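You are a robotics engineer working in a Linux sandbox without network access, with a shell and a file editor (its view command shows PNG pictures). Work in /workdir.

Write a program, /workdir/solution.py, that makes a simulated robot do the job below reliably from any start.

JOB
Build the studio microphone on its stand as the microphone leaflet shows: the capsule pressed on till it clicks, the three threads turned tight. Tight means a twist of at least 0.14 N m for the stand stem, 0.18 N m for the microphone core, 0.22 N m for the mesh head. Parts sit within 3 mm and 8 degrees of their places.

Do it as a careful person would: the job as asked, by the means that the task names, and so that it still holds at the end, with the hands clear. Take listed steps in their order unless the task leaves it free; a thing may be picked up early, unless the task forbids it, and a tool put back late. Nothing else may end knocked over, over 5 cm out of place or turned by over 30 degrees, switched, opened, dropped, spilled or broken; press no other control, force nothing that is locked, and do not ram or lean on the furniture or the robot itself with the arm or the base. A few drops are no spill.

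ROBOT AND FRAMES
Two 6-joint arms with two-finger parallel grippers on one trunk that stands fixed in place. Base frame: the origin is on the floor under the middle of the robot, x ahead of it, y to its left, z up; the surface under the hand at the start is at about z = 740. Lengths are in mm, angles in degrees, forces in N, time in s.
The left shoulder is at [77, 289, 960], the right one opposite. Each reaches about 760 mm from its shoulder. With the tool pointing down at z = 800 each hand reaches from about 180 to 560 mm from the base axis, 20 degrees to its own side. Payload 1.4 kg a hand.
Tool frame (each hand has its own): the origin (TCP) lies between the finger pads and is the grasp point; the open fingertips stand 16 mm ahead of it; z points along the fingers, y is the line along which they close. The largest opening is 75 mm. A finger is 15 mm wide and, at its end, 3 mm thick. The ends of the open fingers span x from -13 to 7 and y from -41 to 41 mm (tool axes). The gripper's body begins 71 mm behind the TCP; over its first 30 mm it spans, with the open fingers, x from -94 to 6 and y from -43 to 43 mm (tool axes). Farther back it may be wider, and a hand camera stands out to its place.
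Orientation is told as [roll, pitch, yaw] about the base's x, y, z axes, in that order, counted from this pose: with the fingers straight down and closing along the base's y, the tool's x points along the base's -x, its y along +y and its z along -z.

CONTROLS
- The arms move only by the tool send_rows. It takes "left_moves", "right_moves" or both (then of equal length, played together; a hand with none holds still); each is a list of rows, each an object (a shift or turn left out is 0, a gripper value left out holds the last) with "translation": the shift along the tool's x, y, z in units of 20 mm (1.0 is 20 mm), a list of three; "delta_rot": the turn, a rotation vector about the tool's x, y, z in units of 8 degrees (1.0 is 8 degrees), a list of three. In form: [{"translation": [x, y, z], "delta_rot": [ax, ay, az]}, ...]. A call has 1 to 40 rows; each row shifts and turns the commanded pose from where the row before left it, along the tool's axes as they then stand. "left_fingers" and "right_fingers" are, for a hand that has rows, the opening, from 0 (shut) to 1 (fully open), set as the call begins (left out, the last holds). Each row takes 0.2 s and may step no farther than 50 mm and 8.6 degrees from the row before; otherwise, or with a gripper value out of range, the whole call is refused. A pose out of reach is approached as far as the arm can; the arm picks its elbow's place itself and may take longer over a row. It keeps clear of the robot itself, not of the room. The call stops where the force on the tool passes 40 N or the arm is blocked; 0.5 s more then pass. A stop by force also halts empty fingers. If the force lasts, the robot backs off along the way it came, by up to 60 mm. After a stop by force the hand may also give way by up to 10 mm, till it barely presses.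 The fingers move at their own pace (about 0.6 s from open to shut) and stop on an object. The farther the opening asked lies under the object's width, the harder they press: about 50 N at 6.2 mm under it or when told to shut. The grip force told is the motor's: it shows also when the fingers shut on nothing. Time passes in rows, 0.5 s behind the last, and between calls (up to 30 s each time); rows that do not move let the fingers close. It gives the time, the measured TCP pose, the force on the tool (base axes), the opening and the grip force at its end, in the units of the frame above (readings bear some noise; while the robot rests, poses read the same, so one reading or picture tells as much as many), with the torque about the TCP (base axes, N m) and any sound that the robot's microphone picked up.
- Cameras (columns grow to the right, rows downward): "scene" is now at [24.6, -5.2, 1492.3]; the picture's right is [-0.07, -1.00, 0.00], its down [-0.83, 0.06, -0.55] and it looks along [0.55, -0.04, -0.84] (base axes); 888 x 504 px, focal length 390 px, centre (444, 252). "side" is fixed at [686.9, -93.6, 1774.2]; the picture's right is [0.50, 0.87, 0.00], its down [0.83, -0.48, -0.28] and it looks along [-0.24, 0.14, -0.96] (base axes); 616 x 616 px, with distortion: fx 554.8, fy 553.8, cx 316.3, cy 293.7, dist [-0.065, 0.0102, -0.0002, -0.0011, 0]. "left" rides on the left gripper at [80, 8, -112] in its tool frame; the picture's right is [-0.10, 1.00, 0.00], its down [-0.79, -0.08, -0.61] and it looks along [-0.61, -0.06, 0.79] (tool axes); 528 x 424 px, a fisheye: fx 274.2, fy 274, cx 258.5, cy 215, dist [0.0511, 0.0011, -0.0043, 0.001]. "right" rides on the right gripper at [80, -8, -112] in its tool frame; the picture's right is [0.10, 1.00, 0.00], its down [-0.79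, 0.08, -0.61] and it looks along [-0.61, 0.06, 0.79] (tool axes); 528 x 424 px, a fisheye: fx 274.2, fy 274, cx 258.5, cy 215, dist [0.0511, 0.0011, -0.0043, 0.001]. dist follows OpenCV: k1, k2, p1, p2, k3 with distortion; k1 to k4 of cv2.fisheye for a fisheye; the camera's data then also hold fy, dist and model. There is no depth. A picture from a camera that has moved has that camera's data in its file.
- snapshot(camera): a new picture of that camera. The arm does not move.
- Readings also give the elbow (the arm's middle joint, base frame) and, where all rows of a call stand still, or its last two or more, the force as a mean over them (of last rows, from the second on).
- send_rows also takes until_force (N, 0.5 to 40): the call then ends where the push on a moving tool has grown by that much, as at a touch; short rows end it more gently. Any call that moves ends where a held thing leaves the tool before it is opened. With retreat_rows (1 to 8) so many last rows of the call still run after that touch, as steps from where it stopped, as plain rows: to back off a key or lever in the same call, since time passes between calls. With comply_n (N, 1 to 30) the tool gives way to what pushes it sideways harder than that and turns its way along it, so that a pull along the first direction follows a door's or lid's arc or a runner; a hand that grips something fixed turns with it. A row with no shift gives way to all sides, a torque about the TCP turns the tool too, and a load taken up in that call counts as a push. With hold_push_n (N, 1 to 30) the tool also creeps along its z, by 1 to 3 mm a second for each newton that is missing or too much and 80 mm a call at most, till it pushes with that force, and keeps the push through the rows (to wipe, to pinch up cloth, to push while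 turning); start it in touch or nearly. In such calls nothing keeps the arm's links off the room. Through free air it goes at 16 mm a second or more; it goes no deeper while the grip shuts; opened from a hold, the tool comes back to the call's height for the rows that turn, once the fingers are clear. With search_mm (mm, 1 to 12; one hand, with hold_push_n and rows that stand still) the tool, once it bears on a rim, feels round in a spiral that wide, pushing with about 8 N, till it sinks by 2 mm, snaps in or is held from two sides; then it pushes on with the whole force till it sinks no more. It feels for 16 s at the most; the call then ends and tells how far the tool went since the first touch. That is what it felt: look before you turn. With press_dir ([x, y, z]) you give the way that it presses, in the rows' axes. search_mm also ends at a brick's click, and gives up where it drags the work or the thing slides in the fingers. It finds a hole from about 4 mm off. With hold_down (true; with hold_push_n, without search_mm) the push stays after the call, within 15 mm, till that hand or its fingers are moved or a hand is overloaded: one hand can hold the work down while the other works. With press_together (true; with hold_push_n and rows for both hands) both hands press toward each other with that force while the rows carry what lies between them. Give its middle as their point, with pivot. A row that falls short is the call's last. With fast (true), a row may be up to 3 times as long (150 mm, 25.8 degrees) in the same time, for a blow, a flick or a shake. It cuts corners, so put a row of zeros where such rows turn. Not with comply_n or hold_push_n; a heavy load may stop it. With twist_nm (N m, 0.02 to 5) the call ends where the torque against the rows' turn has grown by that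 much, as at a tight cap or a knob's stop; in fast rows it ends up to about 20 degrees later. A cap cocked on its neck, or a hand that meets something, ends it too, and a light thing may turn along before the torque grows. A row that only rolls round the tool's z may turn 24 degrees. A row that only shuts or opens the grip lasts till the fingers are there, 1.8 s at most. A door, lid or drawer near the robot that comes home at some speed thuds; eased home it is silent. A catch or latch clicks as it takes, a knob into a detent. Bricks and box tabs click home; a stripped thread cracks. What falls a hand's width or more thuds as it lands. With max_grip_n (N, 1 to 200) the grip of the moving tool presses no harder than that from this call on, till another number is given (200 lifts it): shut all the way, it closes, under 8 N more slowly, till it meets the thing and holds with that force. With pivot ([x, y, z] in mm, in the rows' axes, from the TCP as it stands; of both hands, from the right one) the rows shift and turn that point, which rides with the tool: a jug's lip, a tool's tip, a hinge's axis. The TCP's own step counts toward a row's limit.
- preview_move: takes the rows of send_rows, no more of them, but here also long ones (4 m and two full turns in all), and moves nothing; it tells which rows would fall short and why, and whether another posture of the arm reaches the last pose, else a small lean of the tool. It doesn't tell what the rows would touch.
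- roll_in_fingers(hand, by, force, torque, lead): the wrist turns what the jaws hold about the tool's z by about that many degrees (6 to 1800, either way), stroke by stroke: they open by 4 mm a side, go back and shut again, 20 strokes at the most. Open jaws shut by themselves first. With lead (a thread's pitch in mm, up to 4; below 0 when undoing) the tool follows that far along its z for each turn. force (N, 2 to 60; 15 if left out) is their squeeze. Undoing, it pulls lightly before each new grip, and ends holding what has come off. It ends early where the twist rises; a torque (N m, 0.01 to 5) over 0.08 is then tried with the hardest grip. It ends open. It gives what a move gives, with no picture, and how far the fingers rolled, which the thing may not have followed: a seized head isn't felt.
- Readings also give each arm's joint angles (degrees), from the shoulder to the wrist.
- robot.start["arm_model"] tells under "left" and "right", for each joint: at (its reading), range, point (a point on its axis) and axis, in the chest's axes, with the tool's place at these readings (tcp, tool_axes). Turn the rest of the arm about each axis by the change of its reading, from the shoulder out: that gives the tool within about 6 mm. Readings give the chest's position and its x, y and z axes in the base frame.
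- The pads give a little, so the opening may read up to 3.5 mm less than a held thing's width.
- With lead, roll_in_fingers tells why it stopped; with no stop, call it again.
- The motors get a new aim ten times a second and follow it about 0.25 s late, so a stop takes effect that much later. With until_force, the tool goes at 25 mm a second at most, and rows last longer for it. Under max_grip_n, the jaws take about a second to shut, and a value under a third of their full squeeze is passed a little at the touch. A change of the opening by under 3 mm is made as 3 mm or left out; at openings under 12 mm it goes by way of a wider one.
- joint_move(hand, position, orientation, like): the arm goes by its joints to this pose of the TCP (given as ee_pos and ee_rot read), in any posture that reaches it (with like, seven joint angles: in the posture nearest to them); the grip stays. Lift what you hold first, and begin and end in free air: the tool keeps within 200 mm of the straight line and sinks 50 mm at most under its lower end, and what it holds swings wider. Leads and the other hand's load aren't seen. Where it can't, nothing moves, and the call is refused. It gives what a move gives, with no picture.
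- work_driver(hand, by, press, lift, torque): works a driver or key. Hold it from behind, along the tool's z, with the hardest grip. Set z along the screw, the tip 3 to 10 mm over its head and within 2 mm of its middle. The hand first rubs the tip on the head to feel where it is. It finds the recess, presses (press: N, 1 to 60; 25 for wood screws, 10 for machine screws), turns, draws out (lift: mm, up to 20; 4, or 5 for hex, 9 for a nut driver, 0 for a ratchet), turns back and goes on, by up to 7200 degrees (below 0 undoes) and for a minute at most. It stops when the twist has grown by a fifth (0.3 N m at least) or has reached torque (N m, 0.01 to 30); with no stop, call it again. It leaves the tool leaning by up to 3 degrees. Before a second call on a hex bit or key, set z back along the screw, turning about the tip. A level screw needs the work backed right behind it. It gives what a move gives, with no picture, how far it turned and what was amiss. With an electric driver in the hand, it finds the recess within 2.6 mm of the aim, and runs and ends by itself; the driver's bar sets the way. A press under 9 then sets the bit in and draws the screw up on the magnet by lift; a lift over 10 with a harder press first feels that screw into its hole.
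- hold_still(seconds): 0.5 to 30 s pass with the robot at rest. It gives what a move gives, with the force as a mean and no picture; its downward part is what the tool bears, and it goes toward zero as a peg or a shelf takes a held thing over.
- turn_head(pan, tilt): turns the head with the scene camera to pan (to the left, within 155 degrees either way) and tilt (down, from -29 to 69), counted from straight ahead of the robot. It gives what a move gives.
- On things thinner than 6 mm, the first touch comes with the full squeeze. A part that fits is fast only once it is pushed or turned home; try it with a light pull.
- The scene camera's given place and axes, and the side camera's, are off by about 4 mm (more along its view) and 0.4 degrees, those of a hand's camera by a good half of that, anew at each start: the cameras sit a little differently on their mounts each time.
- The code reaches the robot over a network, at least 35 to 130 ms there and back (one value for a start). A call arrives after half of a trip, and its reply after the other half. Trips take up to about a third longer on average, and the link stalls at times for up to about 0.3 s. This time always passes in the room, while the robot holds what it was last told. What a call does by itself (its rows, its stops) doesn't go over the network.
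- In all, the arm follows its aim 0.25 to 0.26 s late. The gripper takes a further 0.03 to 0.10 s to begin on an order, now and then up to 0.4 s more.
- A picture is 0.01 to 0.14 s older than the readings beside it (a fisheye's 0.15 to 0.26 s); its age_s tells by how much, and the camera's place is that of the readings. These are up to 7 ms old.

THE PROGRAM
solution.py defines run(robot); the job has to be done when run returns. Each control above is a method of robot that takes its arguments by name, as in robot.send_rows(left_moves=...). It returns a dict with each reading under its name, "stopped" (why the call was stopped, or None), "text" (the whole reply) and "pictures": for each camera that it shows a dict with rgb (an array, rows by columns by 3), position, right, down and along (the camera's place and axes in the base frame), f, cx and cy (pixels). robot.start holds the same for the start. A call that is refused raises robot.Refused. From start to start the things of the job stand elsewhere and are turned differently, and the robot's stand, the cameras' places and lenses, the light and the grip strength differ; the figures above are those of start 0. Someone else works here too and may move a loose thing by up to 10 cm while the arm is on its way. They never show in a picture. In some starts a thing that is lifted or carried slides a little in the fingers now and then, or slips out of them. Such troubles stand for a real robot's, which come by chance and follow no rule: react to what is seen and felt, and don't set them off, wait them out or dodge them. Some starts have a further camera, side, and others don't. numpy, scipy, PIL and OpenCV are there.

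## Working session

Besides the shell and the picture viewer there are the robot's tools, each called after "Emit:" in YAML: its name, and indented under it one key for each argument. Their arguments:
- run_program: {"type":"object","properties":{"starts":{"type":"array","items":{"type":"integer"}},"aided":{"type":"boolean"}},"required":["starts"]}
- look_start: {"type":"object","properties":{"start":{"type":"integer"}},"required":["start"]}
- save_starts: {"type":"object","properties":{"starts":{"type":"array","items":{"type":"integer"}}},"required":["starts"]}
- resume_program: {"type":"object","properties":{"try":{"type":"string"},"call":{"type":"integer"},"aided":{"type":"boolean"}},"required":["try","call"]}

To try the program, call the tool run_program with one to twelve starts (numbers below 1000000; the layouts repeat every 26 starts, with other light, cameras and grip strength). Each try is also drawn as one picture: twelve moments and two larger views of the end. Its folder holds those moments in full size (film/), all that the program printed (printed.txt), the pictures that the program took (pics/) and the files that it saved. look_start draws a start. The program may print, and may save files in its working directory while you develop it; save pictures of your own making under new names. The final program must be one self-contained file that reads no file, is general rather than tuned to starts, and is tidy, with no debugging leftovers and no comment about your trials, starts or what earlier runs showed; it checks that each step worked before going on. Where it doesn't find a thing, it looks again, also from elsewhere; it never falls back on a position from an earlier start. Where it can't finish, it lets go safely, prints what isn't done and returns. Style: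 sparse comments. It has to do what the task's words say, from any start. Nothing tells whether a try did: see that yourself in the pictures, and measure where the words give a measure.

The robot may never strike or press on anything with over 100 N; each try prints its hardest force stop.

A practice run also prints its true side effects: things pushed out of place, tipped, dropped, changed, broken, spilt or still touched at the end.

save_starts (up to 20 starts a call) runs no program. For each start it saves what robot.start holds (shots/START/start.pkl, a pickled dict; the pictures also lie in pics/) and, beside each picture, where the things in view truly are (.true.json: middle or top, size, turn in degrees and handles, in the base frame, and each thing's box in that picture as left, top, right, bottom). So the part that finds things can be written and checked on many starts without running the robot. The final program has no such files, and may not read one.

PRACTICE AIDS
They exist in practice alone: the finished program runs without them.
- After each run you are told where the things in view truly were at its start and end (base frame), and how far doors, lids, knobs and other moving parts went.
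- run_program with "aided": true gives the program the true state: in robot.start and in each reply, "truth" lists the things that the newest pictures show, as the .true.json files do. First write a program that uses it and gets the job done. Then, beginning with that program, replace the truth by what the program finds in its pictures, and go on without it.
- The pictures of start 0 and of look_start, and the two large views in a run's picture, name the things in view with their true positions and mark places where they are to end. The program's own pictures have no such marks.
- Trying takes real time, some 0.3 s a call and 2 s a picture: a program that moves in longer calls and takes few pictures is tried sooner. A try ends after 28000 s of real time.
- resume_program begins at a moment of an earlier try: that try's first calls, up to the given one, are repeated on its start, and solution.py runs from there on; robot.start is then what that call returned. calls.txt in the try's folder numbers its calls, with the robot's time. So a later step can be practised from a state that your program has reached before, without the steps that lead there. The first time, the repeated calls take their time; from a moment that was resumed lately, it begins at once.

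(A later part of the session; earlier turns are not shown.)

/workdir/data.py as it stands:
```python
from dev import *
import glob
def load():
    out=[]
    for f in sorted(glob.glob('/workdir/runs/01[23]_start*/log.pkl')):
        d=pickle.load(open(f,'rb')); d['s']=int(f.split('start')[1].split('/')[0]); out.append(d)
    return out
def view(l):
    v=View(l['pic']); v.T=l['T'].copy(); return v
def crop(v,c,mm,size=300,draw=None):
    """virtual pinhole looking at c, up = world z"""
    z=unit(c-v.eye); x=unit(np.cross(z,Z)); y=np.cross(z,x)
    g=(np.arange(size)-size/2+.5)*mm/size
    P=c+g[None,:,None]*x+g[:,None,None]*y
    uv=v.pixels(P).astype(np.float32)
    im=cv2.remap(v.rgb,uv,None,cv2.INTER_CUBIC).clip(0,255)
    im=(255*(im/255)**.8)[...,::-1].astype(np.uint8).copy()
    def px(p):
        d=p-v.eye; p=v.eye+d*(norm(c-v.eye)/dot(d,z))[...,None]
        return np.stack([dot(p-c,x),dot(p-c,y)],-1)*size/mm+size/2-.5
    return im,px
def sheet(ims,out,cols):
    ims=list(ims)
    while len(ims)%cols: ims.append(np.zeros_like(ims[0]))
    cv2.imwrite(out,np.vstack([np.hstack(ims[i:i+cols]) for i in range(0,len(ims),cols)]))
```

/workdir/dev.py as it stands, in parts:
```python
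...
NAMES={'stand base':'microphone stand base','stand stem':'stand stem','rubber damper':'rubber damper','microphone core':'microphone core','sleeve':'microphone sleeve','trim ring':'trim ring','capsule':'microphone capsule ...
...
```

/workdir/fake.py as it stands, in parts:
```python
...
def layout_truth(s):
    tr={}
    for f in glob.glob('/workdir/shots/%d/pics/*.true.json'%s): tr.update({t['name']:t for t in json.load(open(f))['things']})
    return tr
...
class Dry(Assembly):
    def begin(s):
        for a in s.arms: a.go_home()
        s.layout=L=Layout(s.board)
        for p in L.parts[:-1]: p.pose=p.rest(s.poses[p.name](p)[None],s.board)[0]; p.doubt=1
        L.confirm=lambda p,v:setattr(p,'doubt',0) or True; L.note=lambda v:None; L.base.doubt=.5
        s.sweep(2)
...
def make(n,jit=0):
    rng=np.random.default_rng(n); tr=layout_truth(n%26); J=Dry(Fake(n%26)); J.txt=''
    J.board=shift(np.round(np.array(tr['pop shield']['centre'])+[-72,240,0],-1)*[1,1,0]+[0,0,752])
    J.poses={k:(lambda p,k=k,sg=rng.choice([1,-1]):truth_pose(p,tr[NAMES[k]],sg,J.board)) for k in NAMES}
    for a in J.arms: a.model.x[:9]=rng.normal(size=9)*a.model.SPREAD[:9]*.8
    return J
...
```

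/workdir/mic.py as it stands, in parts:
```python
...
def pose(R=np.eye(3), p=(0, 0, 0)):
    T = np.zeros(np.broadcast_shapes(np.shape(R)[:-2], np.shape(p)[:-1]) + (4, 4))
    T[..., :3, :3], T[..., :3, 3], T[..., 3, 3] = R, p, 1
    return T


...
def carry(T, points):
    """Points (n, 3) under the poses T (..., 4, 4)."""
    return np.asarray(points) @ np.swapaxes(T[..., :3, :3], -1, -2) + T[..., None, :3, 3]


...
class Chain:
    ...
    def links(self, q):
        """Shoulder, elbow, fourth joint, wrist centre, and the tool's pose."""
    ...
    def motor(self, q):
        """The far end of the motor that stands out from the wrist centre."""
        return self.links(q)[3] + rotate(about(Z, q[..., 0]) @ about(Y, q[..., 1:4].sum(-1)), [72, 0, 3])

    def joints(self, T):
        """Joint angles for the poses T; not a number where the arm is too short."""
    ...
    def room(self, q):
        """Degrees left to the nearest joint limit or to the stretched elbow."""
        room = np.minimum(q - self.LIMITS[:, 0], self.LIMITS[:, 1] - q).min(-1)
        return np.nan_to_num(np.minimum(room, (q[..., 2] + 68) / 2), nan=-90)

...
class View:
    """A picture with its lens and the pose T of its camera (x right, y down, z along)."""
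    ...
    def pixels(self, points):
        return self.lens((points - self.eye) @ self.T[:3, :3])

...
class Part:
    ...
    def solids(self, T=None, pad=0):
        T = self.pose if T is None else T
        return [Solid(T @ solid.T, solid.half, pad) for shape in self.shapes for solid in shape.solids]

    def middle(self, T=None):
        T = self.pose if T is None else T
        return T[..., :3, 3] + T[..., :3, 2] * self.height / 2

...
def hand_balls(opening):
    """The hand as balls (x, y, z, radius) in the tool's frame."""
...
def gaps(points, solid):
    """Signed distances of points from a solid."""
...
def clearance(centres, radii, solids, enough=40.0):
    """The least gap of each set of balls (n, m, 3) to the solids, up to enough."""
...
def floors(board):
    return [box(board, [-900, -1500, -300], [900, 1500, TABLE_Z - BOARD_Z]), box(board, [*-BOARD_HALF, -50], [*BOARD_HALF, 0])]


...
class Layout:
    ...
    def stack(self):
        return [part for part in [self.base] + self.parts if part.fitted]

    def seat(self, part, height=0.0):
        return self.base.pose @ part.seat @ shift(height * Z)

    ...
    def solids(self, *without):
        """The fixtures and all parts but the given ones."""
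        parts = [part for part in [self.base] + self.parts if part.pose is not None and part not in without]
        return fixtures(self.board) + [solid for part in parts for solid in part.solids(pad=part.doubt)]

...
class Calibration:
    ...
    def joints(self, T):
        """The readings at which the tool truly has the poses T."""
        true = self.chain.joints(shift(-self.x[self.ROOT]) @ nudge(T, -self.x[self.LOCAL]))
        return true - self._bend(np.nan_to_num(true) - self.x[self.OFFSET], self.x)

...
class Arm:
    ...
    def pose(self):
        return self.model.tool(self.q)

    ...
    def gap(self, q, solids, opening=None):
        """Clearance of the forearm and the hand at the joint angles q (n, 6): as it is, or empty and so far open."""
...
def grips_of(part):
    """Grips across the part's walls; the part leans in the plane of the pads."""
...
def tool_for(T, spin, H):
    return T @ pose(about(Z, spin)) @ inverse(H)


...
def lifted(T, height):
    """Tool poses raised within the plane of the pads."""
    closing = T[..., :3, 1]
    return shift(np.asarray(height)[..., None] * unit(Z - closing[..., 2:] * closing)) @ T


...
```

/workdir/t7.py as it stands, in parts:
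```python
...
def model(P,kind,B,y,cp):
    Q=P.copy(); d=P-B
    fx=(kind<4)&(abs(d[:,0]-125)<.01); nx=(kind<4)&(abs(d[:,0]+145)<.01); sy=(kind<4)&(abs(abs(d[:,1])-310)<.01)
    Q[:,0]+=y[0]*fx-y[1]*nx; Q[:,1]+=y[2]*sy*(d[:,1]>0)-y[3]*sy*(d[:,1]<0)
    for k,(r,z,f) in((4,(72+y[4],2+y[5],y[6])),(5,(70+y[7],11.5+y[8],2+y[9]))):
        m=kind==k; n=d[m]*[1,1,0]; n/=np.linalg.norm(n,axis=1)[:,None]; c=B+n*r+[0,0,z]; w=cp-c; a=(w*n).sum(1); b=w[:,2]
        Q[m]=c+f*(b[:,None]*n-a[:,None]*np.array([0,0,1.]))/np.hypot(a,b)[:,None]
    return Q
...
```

```bash
cd /workdir; cat > t43.py <<'E'
from fake import *
ims=[]
for n in (10,21,23,3):
    tr=layout_truth(n)
    print(n,{k.split()[-1]:(np.round(t['centre']).tolist(),round(t['yaw']),round(t['tilt'])) for k,t in tr.items() if k in NAMES.values()})
    st=pickle.load(open('shots/%d/start.pkl'%n,'rb')); v=View(st['pictures']['scene'])
    x,y=np.meshgrid(np.arange(800,250,-1.),np.arange(450,-500,-1.),indexing='ij')
    uv=v.pixels(np.stack([x,y,0*x+760],-1)).astype(np.float32)
    ims.append(cv2.remap(v.rgb,uv,None,cv2.INTER_CUBIC).clip(0,255)[...,::-1].astype(np.uint8))
from data import sheet
sheet(ims,'pics/a.png',2)
E
python3 t43.py
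```

```text
10 {'damper': ([395.0, 61.0, 757.0], -161, 0), 'sleeve': ([466.0, 83.0, 776.0], -153, 0), 'ring': ([419.0, -200.0, 756.0], 91, 0), 'shield': ([592.0, -360.0, 852.0], -90, 1), 'stem': ([616.0, 61.0, 764.0], -77, 90), 'core': ([383.0, -14.0, 770.0], 118, 98), 'capsule': ([521.0, -270.0, 762.0], 12, 0), 'head': ([637.0, -296.0, 775.0], 79, 0)}
21 {'damper': ([401.0, -98.0, 757.0], -85, 0), 'sleeve': ([529.0, 215.0, 776.0], -176, 0), 'ring': ([415.0, -270.0, 756.0], 116, 0), 'shield': ([592.0, -310.0, 852.0], -90, 1), 'stem': ([447.0, 232.0, 764.0], -97, 90), 'core': ([409.0, 16.0, 772.0], -22, 94), 'capsule': ([679.0, -259.0, 752.0], 93, 90), 'head': ([477.0, -189.0, 775.0], 114, 0), 'base': ([530.0, -70.0, 768.0], -90, 0)}
23 {'damper': ([324.0, 252.0, 752.0], 159, 27), 'sleeve': ([534.0, 315.0, 776.0], 167, 0), 'ring': ([446.0, -198.0, 756.0], -94, 0), 'shield': ([542.0, -210.0, 852.0], -90, 1), 'stem': ([407.0, 374.0, 752.0], 109, 90), 'core': ([362.0, 110.0, 772.0], 80, 93), 'capsule': ([592.0, -167.0, 762.0], -27, 0), 'head': ([596.0, -101.0, 775.0], -120, 0), 'base': ([480.0, 30.0, 768.0], -90, 0)}
3 {'damper': ([518.0, 292.0, 757.0], 176, 0), 'sleeve': ([408.0, 30.0, 776.0], -56, 0), 'ring': ([411.0, -249.0, 756.0], 107, 0), 'shield': ([592.0, -210.0, 852.0], -90, 1), 'stem': ([499.0, 363.0, 752.0], 108, 90), 'core': ([421.0, 284.0, 772.0], -14, 94), 'capsule': ([439.0, -88.0, 762.0], -124, 0), 'head': ([704.0, -128.0, 762.0], 93, 90), 'base': ([530.0, 30.0, 768.0], -90, 0)}
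```

View /workdir/pics/a.png

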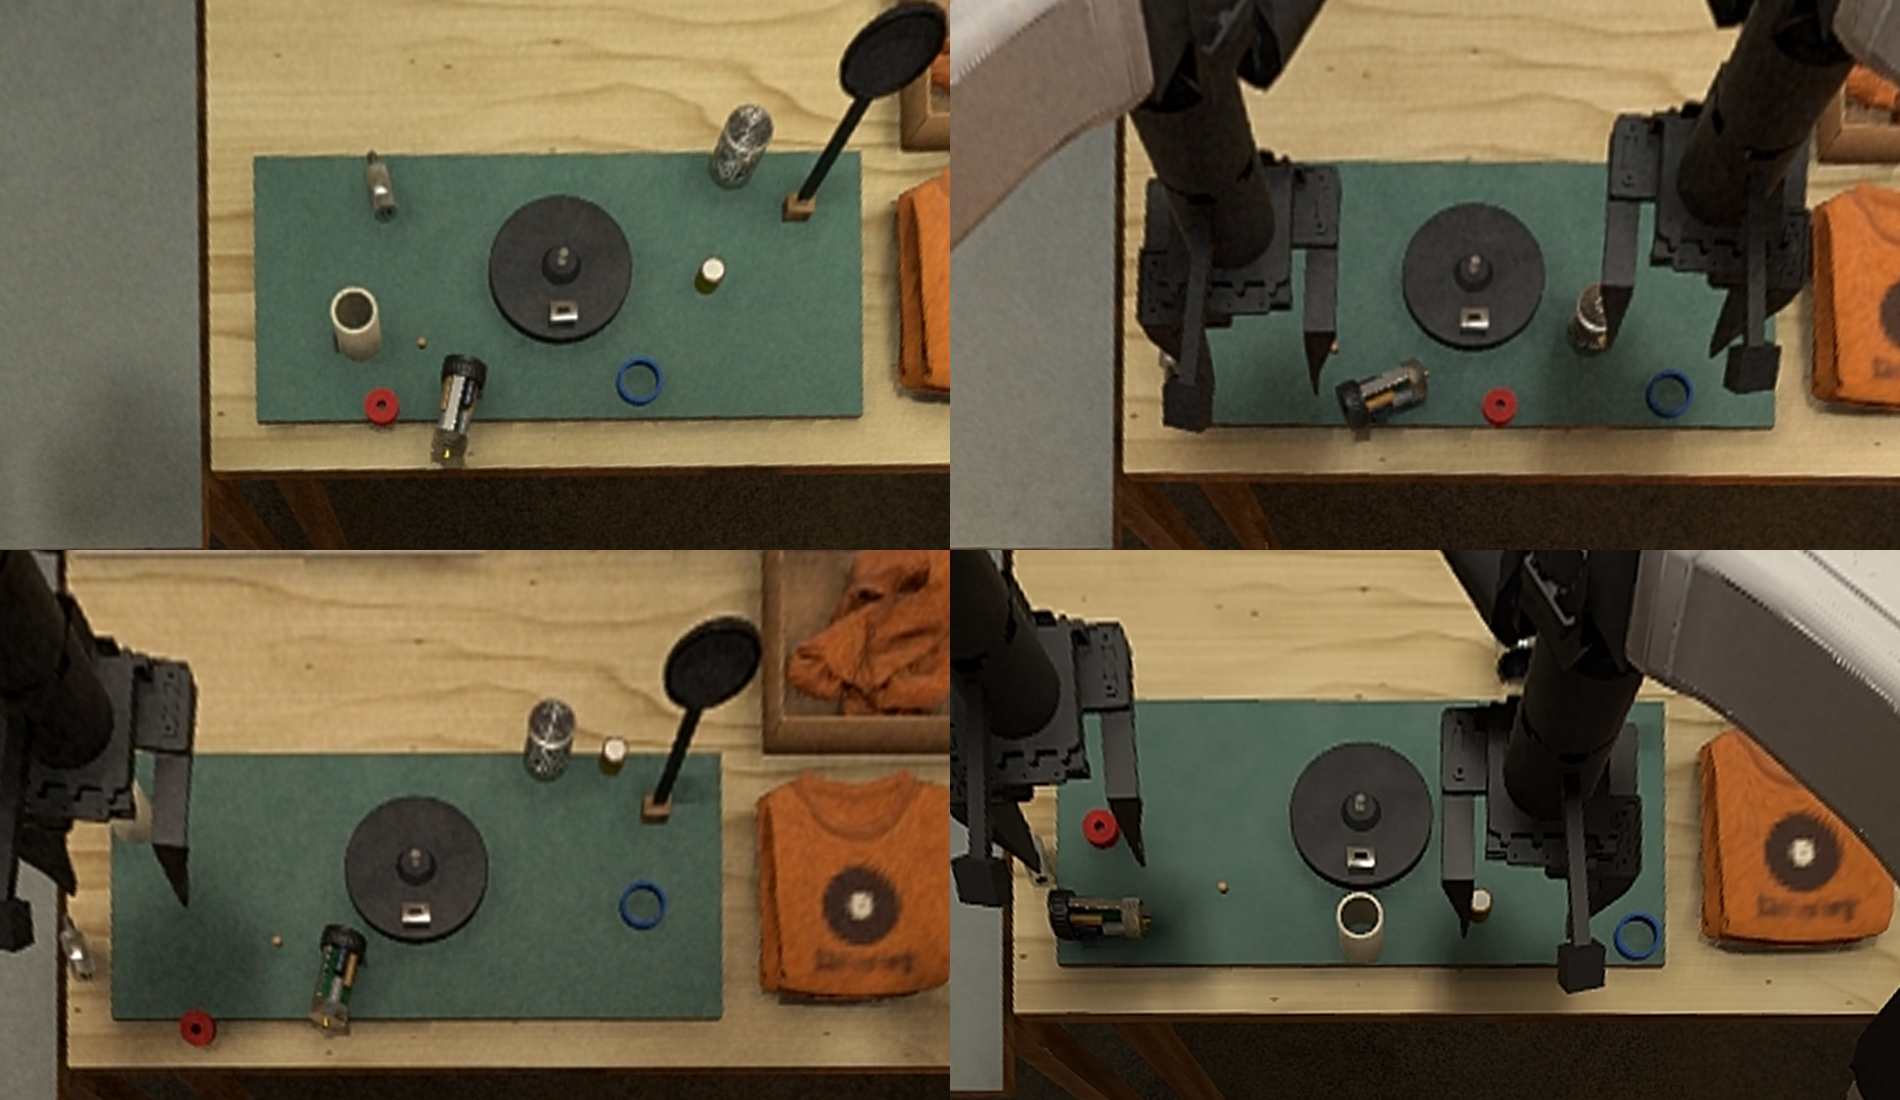

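```bash
cd /workdir; cat > t44.py <<'E'
from fake import *
def prep(n,word):
    J=make(n); J.begin()
    for p in J.layout.parts:
        if p.name.split()[-1]==word: return J,p
        p.pose=J.layout.seat(p); p.fitted=True
if __name__=='__main__':
  for n,word in ((23,'capsule'),(21,'capsule'),(3,'head'),(10,'head')):
    J,p=prep(n,word); G=grips_of(p); print(n,word,len(G),p.middle(),p.pose[:3,2])
    for arm in J.arms:
        rows=[]
        for g in G:
            T=tool_for(p.pose,p.spins,g.H); q=arm.model.joints(T); room=np.minimum(arm.chain.room(q),arm.chain.room(arm.model.joints(lifted(T,30))))
            b=hand_balls(g.width+13); low=clearance(carry(T,b[:,:3]),b[:,3],floors(J.layout.board))
            for k in np.flatnonzero((room>0)&(low>-3)):
                gs=[arm.gap(q[k:k+1],[s],g.width+13)[0] for s in J.solids(p)]
                rows.append((min(min(gs),low[k],room[k]-2),g.lean,p.spins[k],room[k],low[k],min(gs),J.solids(p)[np.argmin(gs)].T[:3,3].round(),q[k].round()))
        rows.sort(key=lambda r:-r[0])
        for r in rows[:5]: print('  ',arm.side,'%.1f lean %.0f spin %.0f room %.1f low %.1f gap %.1f'%r[:6],*r[6:])
E
export OMP_NUM_THREADS=1 OPENBLAS_NUM_THREADS=1; python3 t44.py
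```

```text
23 capsule 386 [ 592.  -167.   761.8] [0. 0. 1.]
   right 0.2 lean 40 spin 300 room 2.8 low 10.4 gap 0.2 [ 540. -210.  915.] [ 23.  75. -57. -24. -39. -80.]
   right 0.2 lean 40 spin 300 room 3.0 low 8.4 gap 0.2 [ 540. -210.  915.] [ 23.  75. -56. -24. -39. -80.]
   right 0.2 lean 40 spin 300 room 3.3 low 6.4 gap 0.2 [ 540. -210.  915.] [ 23.  75. -56. -24. -39. -80.]
   right 0.2 lean 40 spin 300 room 3.6 low 4.4 gap 0.2 [ 596. -101.  774.] [ 23.  75. -56. -25. -39. -80.]
   right -0.3 lean 40 spin 310 room 15.0 low 4.4 gap -0.3 [ 596. -101.  774.] [ 22.  65. -36. -43. -37. -67.]
21 capsule 386 [ 679.  -259.   752.5] [-1.  -0.1  0. ]
   right -0.1 lean -60 spin 100 room 4.1 low -0.1 gap 0.5 [ 590. -310.  915.] [  5.  74. -56. -53.  -9.  -0.]
   right -0.1 lean -60 spin 100 room 2.7 low -0.1 gap 1.7 [ 590. -310.  915.] [  5.  76. -58. -52.  -9.  -0.]
   right -0.6 lean -60 spin 100 room 5.4 low -0.1 gap -0.6 [ 590. -310.  915.] [  6.  73. -54. -55.  -9.  -0.]
   right -1.1 lean -60 spin 100 room 0.9 low -0.1 gap 3.0 [ 590. -310.  915.] [  5.  77. -61. -51.  -9.  -0.]
   right -1.7 lean -60 spin 100 room 6.5 low -0.1 gap -1.7 [ 590. -310.  915.] [  6.  72. -52. -56.  -9.  -0.]
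3 head 266 [ 704.  -128.   762.5] [1.  0.1 0. ]
   right 1.1 lean 130 spin 260 room 3.1 low 7.7 gap 19.3 [ 590. -210.  915.] [ 20.  78. -57. -59. -19.  -6.]
   right -3.2 lean 130 spin 270 room 2.0 low 10.9 gap -3.2 [ 590. -210.  915.] [ 17.  80. -61. -59. -10. -10.]
   right -5.7 lean 130 spin 270 room 6.1 low 12.9 gap -5.7 [ 590. -210.  915.] [ 17.  76. -53. -63. -10. -10.]
   right -7.8 lean 130 spin 270 room 9.2 low 12.9 gap -7.8 [ 590. -210.  915.] [ 17.  73. -48. -65. -10. -10.]
   right -21.4 lean 130 spin 280 room 6.7 low 5.8 gap -21.4 [ 590. -210.  915.] [ 14.  77. -54. -65.  -0. -14.]
10 head 266 [ 637.  -296.   774.5] [0. 0. 1.]
   right 6.3 lean -30 spin 120 room 8.3 low 6.3 gap 15.1 [ 530. -120.  897.] [ 13.  76. -50. -33. -28. 109.]
   right 6.0 lean -30 spin 120 room 8.0 low 12.3 gap 15.1 [ 530. -120.  897.] [ 13.  75. -50. -32. -28. 109.]
   right 5.9 lean -30 spin 120 room 7.9 low 14.3 gap 15.2 [ 530. -120.  897.] [ 13.  75. -50. -32. -28. 109.]
   right 5.5 lean -30 spin 120 room 7.5 low 20.3 gap 15.9 [ 530. -120.  897.] [ 13.  74. -50. -31. -28. 109.]
   right 5.1 lean -30 spin 120 room 7.1 low 26.3 gap 17.2 [ 530. -120.  897.] [ 13.  74. -51. -31. -28. 109.]
```

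```bash
cd /workdir; cat > t45.py <<'E'
from t44 import *
for n,word,lean,spin in ((23,'capsule',40,300),(23,'capsule',40,310),(21,'capsule',-60,100),(21,'capsule',-50,100),(21,'capsule',-50,110),(3,'head',130,270)):
    J,p=prep(n,word); arm=J.arms[1]
    G=[g for g in grips_of(p) if g.lean==lean]; g=min(G,key=lambda g:g.cost)
    T=tool_for(p.pose,spin,g.H); q=arm.model.joints(T); b=hand_balls(g.width+13)
    shoulder, elbow, fourth, centre, _ = arm.chain.links(q); motor=arm.chain.motor(q)
    P=np.vstack([carry(T,b[:,:3]),fourth, (2 * fourth + elbow) / 3, (centre + 2 * motor) / 3, motor]); r=np.r_[b[:,3],55,55,44,44]
    S=J.solids(p)+floors(J.layout.board)
    D=np.array([gaps(P,s)-r for s in S])
    print(n,lean,spin,q.round(),arm.chain.room(q).round(1),T[:3,3])
    for k in np.argsort(D.min(0))[:5]: print('    ball',k-len(b) if k>=len(b) else b[k],'%.1f'%D[:,k].min(),S[D[:,k].argmin()].T[:3,3].round(),S[D[:,k].argmin()].pad)
E
python3 t45.py; ls runs/038_start13 runs/038_start13/pics | head -30; ls runs/038_start13/film
```

```text
23 40 300 [ 23.  75. -55. -25. -39. -80.] 6.3 [ 589.5 -162.7  768.8]
    ball [ -3.  29. -43.  10.] -3.5 [ 596. -101.  774.] 1
    ball [  5.4 -20.6  14.7   1.6] 0.4 [470.  30. 727.] 0
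    ball [-80. -30. -87.  17.] 0.4 [ 540. -210.  915.] 5
    ball [ 5.4 20.6 14.7  1.6] 3.8 [470.  30. 727.] 0
    ball [ -0.5 -20.6  14.7   1.6] 4.2 [470.  30. 727.] 0
23 40 310 [ 22.  66. -36. -44. -37. -67.] 16.2 [ 588.8 -163.2  768.8]
    ball [ -3.  29. -43.  10.] -4.2 [ 596. -101.  774.] 1
    ball [  5.4 -20.6  14.7   1.6] 0.4 [470.  30. 727.] 0
    ball [ 5.4 20.6 14.7  1.6] 2.0 [470.  30. 727.] 0
    ball [  0.3  25.6 -26.    6.7] 2.6 [ 596. -101.  774.] 1
    ball [-56. -30. -87.  17.] 2.9 [ 540. -210.  915.] 5
21 -60 100 [  5.  77. -61. -51.  -9.  -0.] 3.6 [ 671.9 -258.   760.2]
    ball [ 5.4 20.6 14.7  1.6] -0.1 [520. -70. 596.] 0
    ball [-0.5 20.6 14.7  1.6] 2.8 [520. -70. 596.] 0
    ball [ -44.    0. -166.   45.] 3.0 [ 590. -310.  915.] 5
    ball [-6.4 20.6 14.7  1.6] 5.7 [520. -70. 596.] 0
    ball [ 4.9 21.1  7.   2.1] 6.1 [520. -70. 596.] 0
21 -50 100 [  5.  64. -30. -79.  -9.   1.] 19.0 [ 672.4 -258.5  757.5]
    ball [ -44.    0. -166.   45.] -11.3 [ 590. -310.  915.] 5
    ball [ 5.4 20.6 14.7  1.6] -2.1 [520. -70. 596.] 0
    ball [-0.5 20.6 14.7  1.6] 1.6 [520. -70. 596.] 0
    ball [ 4.9 21.1  7.   2.1] 3.4 [520. -70. 596.] 0
    ball [  5.4 -20.6  14.7   1.6] 5.0 [520. -70. 596.] 0
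21 -50 110 [  8.  66. -31. -80. -18.   6.] 18.4 [ 672.4 -257.6  757.3]
    ball [ 5.4 20.6 14.7  1.6] -5.2 [520. -70. 596.] 0
    ball [-0.5 20.6 14.7  1.6] -1.6 [520. -70. 596.] 0
    ball [ 4.9 21.1  7.   2.1] -0.0 [520. -70. 596.] 0
    ball [-6.4 20.6 14.7  1.6] 1.9 [520. -70. 596.] 0
    ball [-0.5 21.1  7.   2.1] 3.3 [520. -70. 596.] 0
3 130 270 [ 17.  82. -64. -57. -10. -10.] 2.0 [ 690.6 -128.7  767.3]
    ball 0 -2.6 [ 590. -210.  915.] 5
    ball [ -44.    0. -166.   45.] -2.1 [ 590. -210.  915.] 5
    ball [ 5.4 30.6 14.7  1.6] 10.9 [520.  30. 596.] 0
    ball [  5.4 -30.6  14.7   1.6] 10.9 [520.  30. 596.] 0
    ball [ -0.5 -30.6  14.7   1.6] 14.7 [520.  30. 596.] 0
runs/038_start13:
calls.txt
dump.pkl
film
film.png
log.txt
pics
printed.txt
solution.py

runs/038_start13/pics:
000_left.json
000_left.png
000_right.json
000_right.png
000_scene.json
000_scene.png
000_side.json
000_side.png
004_scene.json
004_scene.png
005_scene.json
005_scene.png
008_left.json
008_left.png
010_left.json
010_left.png
015_right.json
015_right.png
018_right.json
00_0s.png
01_57s.png
02_109s.png
03_175s.png
04_279s.png
05_418s.png
06_656s.png
07_793s.png
08_960s.png
09_1169s.png
10_1425s.png
11_1698s.png
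```

```bash
cd /workdir; for s in 0 8 13 3; do echo "== $s"; awk '/plan rubber/,/DONE rubber/' runs/038_start$s/log.txt | sed 's/rubber damper//; s/  */ /g; s/\[ /[/g' | cut -d' ' -f2,3,5- | cut -c1-200 | head -42; done
```

```text
== 0
154 321 plan right lean 20 w 34 [5.1 0. 16.7] cost 1.0 spin 90 None
159 333 confirm True err [-0.2 1. 0.5] 2deg TRUE [342. 180. 757.] y69 t0
165 350 took w 32.0 lean 20.1 [4.5 0. 16.9] F 9.2
170 361 fit prior [-3.2 2.2 38.4] tilt [-0. -0.] -> [-3.7 1.8 39.2] tilt [2.9 0.9] e 1.29 c -0.79 anch [0. 0.5 0.3] [0. -0. 0.2] TRUE [-4. 2. 38.] y10 t3
173 364 fit prior [-0.8 -0.5 22.6] tilt [0.4 0. ] -> [-0.6 -0.4 22.5] tilt [0.8 -1. ] e 1.21 c -0.81 anch [0.3 -0. 0.3] [0. 0. 0.] TRUE [-1. 0. 21.] y10 t2
176 375 lower from [-0.5 -0.2 23.3] tilt [0.1 -0. ]
179 379 lowered [0.1 -0.2 19.7] tilt [-0.2 -0. ] effort [0.3 0.3 -2.3 -0. 0. 0. ]
181 379 fit prior [0.2 0.3 21.2] tilt [-0.3 -0.1] -> [0.3 0.7 20.9] tilt [-0. -0.] e 1.23 c -0.82 anch [0.7 -0. 0.8] [0.2 0.1 0. ] TRUE [0. 1. 20.] y10 t2
184 382 fit prior [-0.2 -0. 22.4] tilt [0.3 0.2] -> [-0.3 0.1 22.4] tilt [0.4 0.1] e 1.22 c -0.86 anch [0.5 0.1 0.6] [0.2 0.1 -0.2] TRUE [0. 0. 21.] y10 t1
187 393 lower from [-1.2 0. 23.5] tilt [0.3 -0.1]
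196 405 lowered [-0.3 0. 0.6] tilt [-0.1 -0. ] effort [0.4 0.1 -2. 0. 0. -0. ]
198 405 fit prior [0.5 -0.7 1.6] tilt [-0.2 -0. ] -> [0.5 -0.5 1.4] tilt [0.7 0.3] e 1.17 c -1.04 anch [0.9 -0.3 1. ] [0. 0. 0.] TRUE [0. 0. 0.] y10 t1
204 415 fit prior [0. 0. 0.] tilt [0. 0.] -> [0.3 -0.2 0.8] tilt [0.7 -0.1] e 1.11 c 1.19 anch [-0.1 -0. -0.2] [0. 0. 0.] TRUE [1. 0. 0.] y10 t0
204 415 DONE TRUE [1. 0. 0.] y10 t0 real 398
== 8
176 371 plan right lean 20 w 34 [4.4 0. 14.8] cost 0.6 spin 260 None
181 383 confirm True err [-2.7 -0.4 1.4] 5deg TRUE [344. 169. 757.] y58 t0
187 400 took w 31.6 lean 20.3 [6.5 0. 17.1] F 11.0
193 411 fit prior [-2.7 1.1 33.9] tilt [0.3 0.3] -> [-0.2 3.1 35.8] tilt [0. -1.] e 1.15 c -0.23 anch [-0.2 0.4 0.1] [0.4 0.2 0.2] TRUE [0. 3. 35.] y21 t4
199 423 fit prior [0.7 0.4 26.4] tilt [-0.1 -0.1] -> [0.5 0.4 26.5] tilt [0.1 -0.6] e 1.23 c -0.42 anch [0.6 -0. 0.5] [-0.3 -0.2 0. ] TRUE [1. 0. 24.] y21 t3
204 433 fit prior [-0.5 -0.2 23.1] tilt [0.1 0.1] -> [-0.4 -0.1 23. ] tilt [0.2 -0.2] e 1.21 c -0.48 anch [0.8 -0.3 0.5] [-0.2 -0.1 0. ] TRUE [0. 0. 22.] y22 t3
204 433 lower from [-0.4 -0.1 23. ] tilt [0.2 -0.2]
207 439 lowered [0.6 1.1 20.5] tilt [-0.2 -0.3] effort [0.2 0.1 -2.2 0. -0.1 -0. ]
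209 439 fit prior [1.1 0.9 21.8] tilt [-0.2 -0.4] -> [0.9 1. 22. ] tilt [0.5 0.7] e 1.24 c -0.58 anch [0.7 0.2 0.8] [-0.2 -0.1 -0.2] TRUE [1. 1. 20.] y22 t2
212 442 fit prior [0.3 0.5 22.6] tilt [1. 1.1] -> [0.2 0.3 22.8] tilt [1.2 0.8] e 1.24 c -0.56 anch [0.2 -0.1 0.2] [-0.2 -0.1 0. ] TRUE [1. 1. 21.] y22 t2
213 446 lower from [0.5 0.2 24. ] tilt [-0.1 -0.1]
220 456 lowered [-1. -0.5 0. ] tilt [0.2 0.1] effort [0.4 0.6 -2.3 0. -0.1 -0. ]
222 456 fit prior [-0.5 -0.7 1.8] tilt [-0. 0.1] -> [-0.3 -0.5 1.4] tilt [0.6 0.4] e 1.13 c -0.89 anch [0.5 -0.1 0.5] [-0.2 -0.1 -0.2] TRUE [0. 0. 0.] y22 t1
228 465 fit prior [0. 0. 0.] tilt [0. 0.] -> [0.6 0.6 0.8] tilt [0. -0.4] e 1.01 c -0.69 anch [0.7 0.1 0.6] [-0.1 -0.2 0.2] TRUE [1. 0. 0.] y22 t0
228 465 DONE TRUE [1. 0. 0.] y22 t0 real 462
== 13
168 340 plan right lean 60 w 34 [6.3 0. 13.3] cost 0.8 spin 110 None
171 345 confirm True err [-0.7 2.2 0.1] 0deg TRUE [561. 11. 754.] y-51 t37
176 360 took w 31.8 lean 60.3 [6.6 -0. 14. ] F 9.9
181 370 fit prior [0. -2.3 32.2] tilt [0.4 0.1] -> [5.5 0.3 32.2] tilt [-1.5 -1.4] e 0.90 c 0.70 anch [0.3 -0.3 0.4] [-0.1 -0.2 0.2] TRUE [5. 0. 31.] y-43 t3
187 382 fit prior [-1.9 1.8 23.6] tilt [-0. 0.1] -> [-3.2 0.9 23.8] tilt [-0.4 -0.4] e 0.99 c 0.74 anch [0.2 -0.3 0. ] [0. -0.1 0.2] TRUE [-3. 1. 23.] y-42 t1
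190 392 lower from [-2.4 0.7 23.8] tilt [0. -0.1]
198 404 lowered [-0.1 0.3 1.4] tilt [-0.3 -0.2] effort [1.2 1. -2.7 -0. -0. -0.1]
200 404 fit prior [0.7 -0.2 0.7] tilt [-0.4 -0.2] -> [0.7 -0.7 0.8] tilt [-0.7 -0.5] e 1.12 c 0.27 anch [0.5 -0.7 -0.2] [0.1 -0.1 0.4] TRUE [1. 0. 0.] y-42 t0
206 412 fit prior [0. 0. 0.] tilt [0. 0.] -> [1.2 0.5 1.1] tilt [0.8 0.3] e 0.96 c 0.31 anch [-0.2 0.6 0.6] [0.2 0. 0.2] TRUE [1. 0. 0.] y-42 t0
206 412 DONE TRUE [1. 0. 0.] y-42 t0 real 395
== 3
190 387 plan left lean 50 w 34 [8.5 0. 17.3] cost 1.6 spin 180 None
193 393 confirm True err [0.3 0.7 -0. ] 0deg TRUE [518. 292. 757.] y176 t0
199 411 took w 32.0 lean 50.0 [8. 0. 16.9] F 10.6
204 422 fit prior [0.8 1.8 39.7] tilt [-0.1 0. ] -> [1.6 1.6 39.9] tilt [1.3 -0.8] e 1.03 c -0.03 anch [0.1 -0.1 0.4] [0.2 0. 0.2] TRUE [2. 1. 39.] y146 t0
210 434 fit prior [-0.6 -1. 24. ] tilt [-0.1 -0. ] -> [-0.3 -0.8 23.9] tilt [-0.2 -0.1] e 1.01 c 0.20 anch [-0.1 -0.4 0.4] [0. 0.1 0.2] TRUE [0. -1. 23.] y146 t2
212 442 lower from [0.1 0.2 23.7] tilt [0.1 -0.1]
216 447 lowered [0.1 0.2 20.6] tilt [-0.1 0.1] effort [1. -0.3 -2.5 -0. 0. -0. ]
218 447 fit prior [0.5 0.8 21. ] tilt [-0.3 0.2] -> [0.9 0.6 22.1] tilt [4.2 -2.3] e 1.06 c 0.17 anch [0. -0. 0.2] [0. 0.1 0.2] TRUE [1. 0. 20.] y146 t2
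221 451 fit prior [-0.2 0.6 21.7] tilt [4.6 -2.5] -> [0. 0.5 21.7] tilt [4.7 -2.4] e 1.02 c 0.13 anch [0.1 -0.1 0.6] [0.2 -0.1 0. ] TRUE [0. 0. 19.] y146 t1
224 461 lower from [-0.6 0.4 23.9] tilt [-0. -0.1]
227 466 lowered [-0. -1.2 22.4] tilt [-0.4 0.3] effort [1.1 -0.8 -2.6 0. 0. 0. ]
229 466 fit prior [-0.2 -1.4 23.3] tilt [-0.6 0.2] -> [0.4 -1.9 22.9] tilt [0.5 -0.6] e 0.91 c 0.58 anch [-0.1 -0.2 0.8] [-0. 0. 0.] TRUE [1. -2. 21.] y141 t7
232 469 fit prior [0.3 -2.1 22.6] tilt [0.6 -0.6] -> [0.5 -2.2 21.7] tilt [-5.2 2.8] e 1.07 c 0.55 anch [-0.1 -0.2 0.4] [-0. 0. 0.] TRUE [1. -2. 21.] y141 t6
235 474 fit prior [1.8 0.8 23.9] tilt [-0. 0.] -> [1.8 1.2 25.1] tilt [4.5 -2.7] e 1.09 c 0.05 anch [0. -0. 0.2] [-0. 0. 0.] TRUE [2. 0. 23.] y141 t1
238 485 lower from [1.2 1.4 22.9] tilt [0.2 -0.1]
240 488 lowered [1.5 0. 22.1] tilt [-0.3 0.1] effort [1.7 -0.9 -3. 0. 0.1 -0. ]
242 488 fit prior [1.2 -1.3 22.9] tilt [-0.6 0.1] -> [1.5 -1.5 22.8] tilt [-0.6 -0.2] e 1.06 c 0.56 anch [-0.2 -0.4 0.6] [-0. 0. 0.] TRUE [1. -2. 21.] y141 t6
245 492 fit prior [0.5 -0.8 22.5] tilt [-0.3 -0.3] -> [0.3 -0.6 22.5] tilt [-0.4 -0.4] e 1.07 c 0.55 anch [0. -0. 0.4] [-0. 0. 0.] TRUE [0. -1. 21.] y141 t5
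250 502 fit prior [1.2 1.2 25.4] tilt [-0.1 0.2] -> [1. 1.6 25.4] tilt [-0.1 -0. ] e 1.03 c 0.32 anch [0. -0. 0.2] [-0. -0.1 -0.2] TRUE [1. 1. 24.] y141 t5
253 513 lower from [0.5 1.9 24.3] tilt [-0.1 0.1]
257 519 lowered [0.9 1.4 22.2] tilt [-0.4 0.2] effort [1.3 -0.6 -2.8 0. 0.1 -0.1]
259 519 fit prior [0.5 0.3 22.7] tilt [-0.5 0.3] -> [1.1 -0.3 22.7] tilt [-0.5 0.2] e 1.05 c 0.55 anch [-0.4 -0.7 0.6] [-0. -0.1 -0.2] TRUE [1. 0. 21.] y141 t6
262 522 fit prior [0.7 0.3 23.4] tilt [-0.3 0.2] -> [0.5 -0.2 23.4] tilt [-0.3 0.1] e 1.06 c 0.46 anch [-0.1 -0.2 0.6] [-0. -0.1 -0.2] TRUE [1. 0. 21.] y142 t5
263 527 lower from [-1.2 0.6 23.3] tilt [0.2 -0. ]
267 533 lowered [-0.8 -0.1 18.1] tilt [-0.4 0.1] effort [1.3 -0.2 -2. -0. 0.1 -0.1]
269 533 fit prior [-0.6 0.1 17.7] tilt [-0.4 0.1] -> [-1. 0. 17.7] tilt [-0.5 0.2] e 1.08 c 0.64 anch [-0.2 -0.3 0.2] [-0. -0.1 -0.2] TRUE [-1. 0. 16.] y142 t6
272 537 fit prior [-1. 0.2 20.3] tilt [-0.3 0.1] -> [-1.2 0.3 20.3] tilt [-0.3 0.2] e 1.06 c 0.46 anch [-0.2 -0.3 0.2] [-0.2 -0. -0.2] TRUE [-1. 0. 19.] y142 t5
278 549 fit prior [-0.3 -2. 23.9] tilt [0.1 -0.2] -> [-0.4 -1.8 23.9] tilt [0.2 -0.2] e 1.10 c 0.45 anch [-0.3 -0.5 0.4] [-0.2 0.1 0. ] TRUE [0. -2. 22.] y142 t5
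281 559 lower from [0.2 -0.7 23.6] tilt [0. -0.1]
284 564 lowered [1.1 -0.6 21.8] tilt [-0.4 0.1] effort [1.3 -0.4 -2.7 -0. 0.1 -0.1]
286 564 fit prior [1.1 -0.9 22.9] tilt [-0.6 0.1] -> [1.2 -1. 22.5] tilt [0.1 -0.2] e 0.91 c 0.63 anch [-0.2 -0.4 0.8] [-0. 0. 0.] TRUE [1. -1. 21.] y142 t5
287 568 withdraw Traceback (most recent call last): | File "/workdir/mic.py", line 2055, in fit | finish(self.arms[0] if part.fitted else self.put_on(part), part) | ~~~~~~~~~~~^^^^^^ | File "/workdir/
296 584 survey
320 632 seek err [250.1 -424.3 -210. ] 49deg
322 653 confirm True err [44.2 -72.2 -77. ] 24deg TRUE [484. 101. 848.] y105 t24
322 653 plan right lean 50 w 34 [8.5 0. 17.3] cost 1.6 spin 30 None
327 669 confirm False err [248.8 -423.6 -205. ] 51deg TRUE [279. 453. 976.] y161 t51
330 677 survey
335 691 !! thud stopped in row 7 (left hand): the held thing left the tool; the commanded pose is now the measured one
335 691 withdraw 2, in follow | self.run(np.vstack([rows, rows[-1], rows[-1]])) | ~~~~~~~~^^^^^^^^^^^^^^^^^^^^^^^^^^^^^^^^^^^^^^^ | File "/workdir/mic.py", line 1250, in run | raise Trouble("the %s ha
343 702 survey
345 711 confirm True err [0.7 0.7 -0. ] 0deg TRUE [475. 188. 757.] y158 t0
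```

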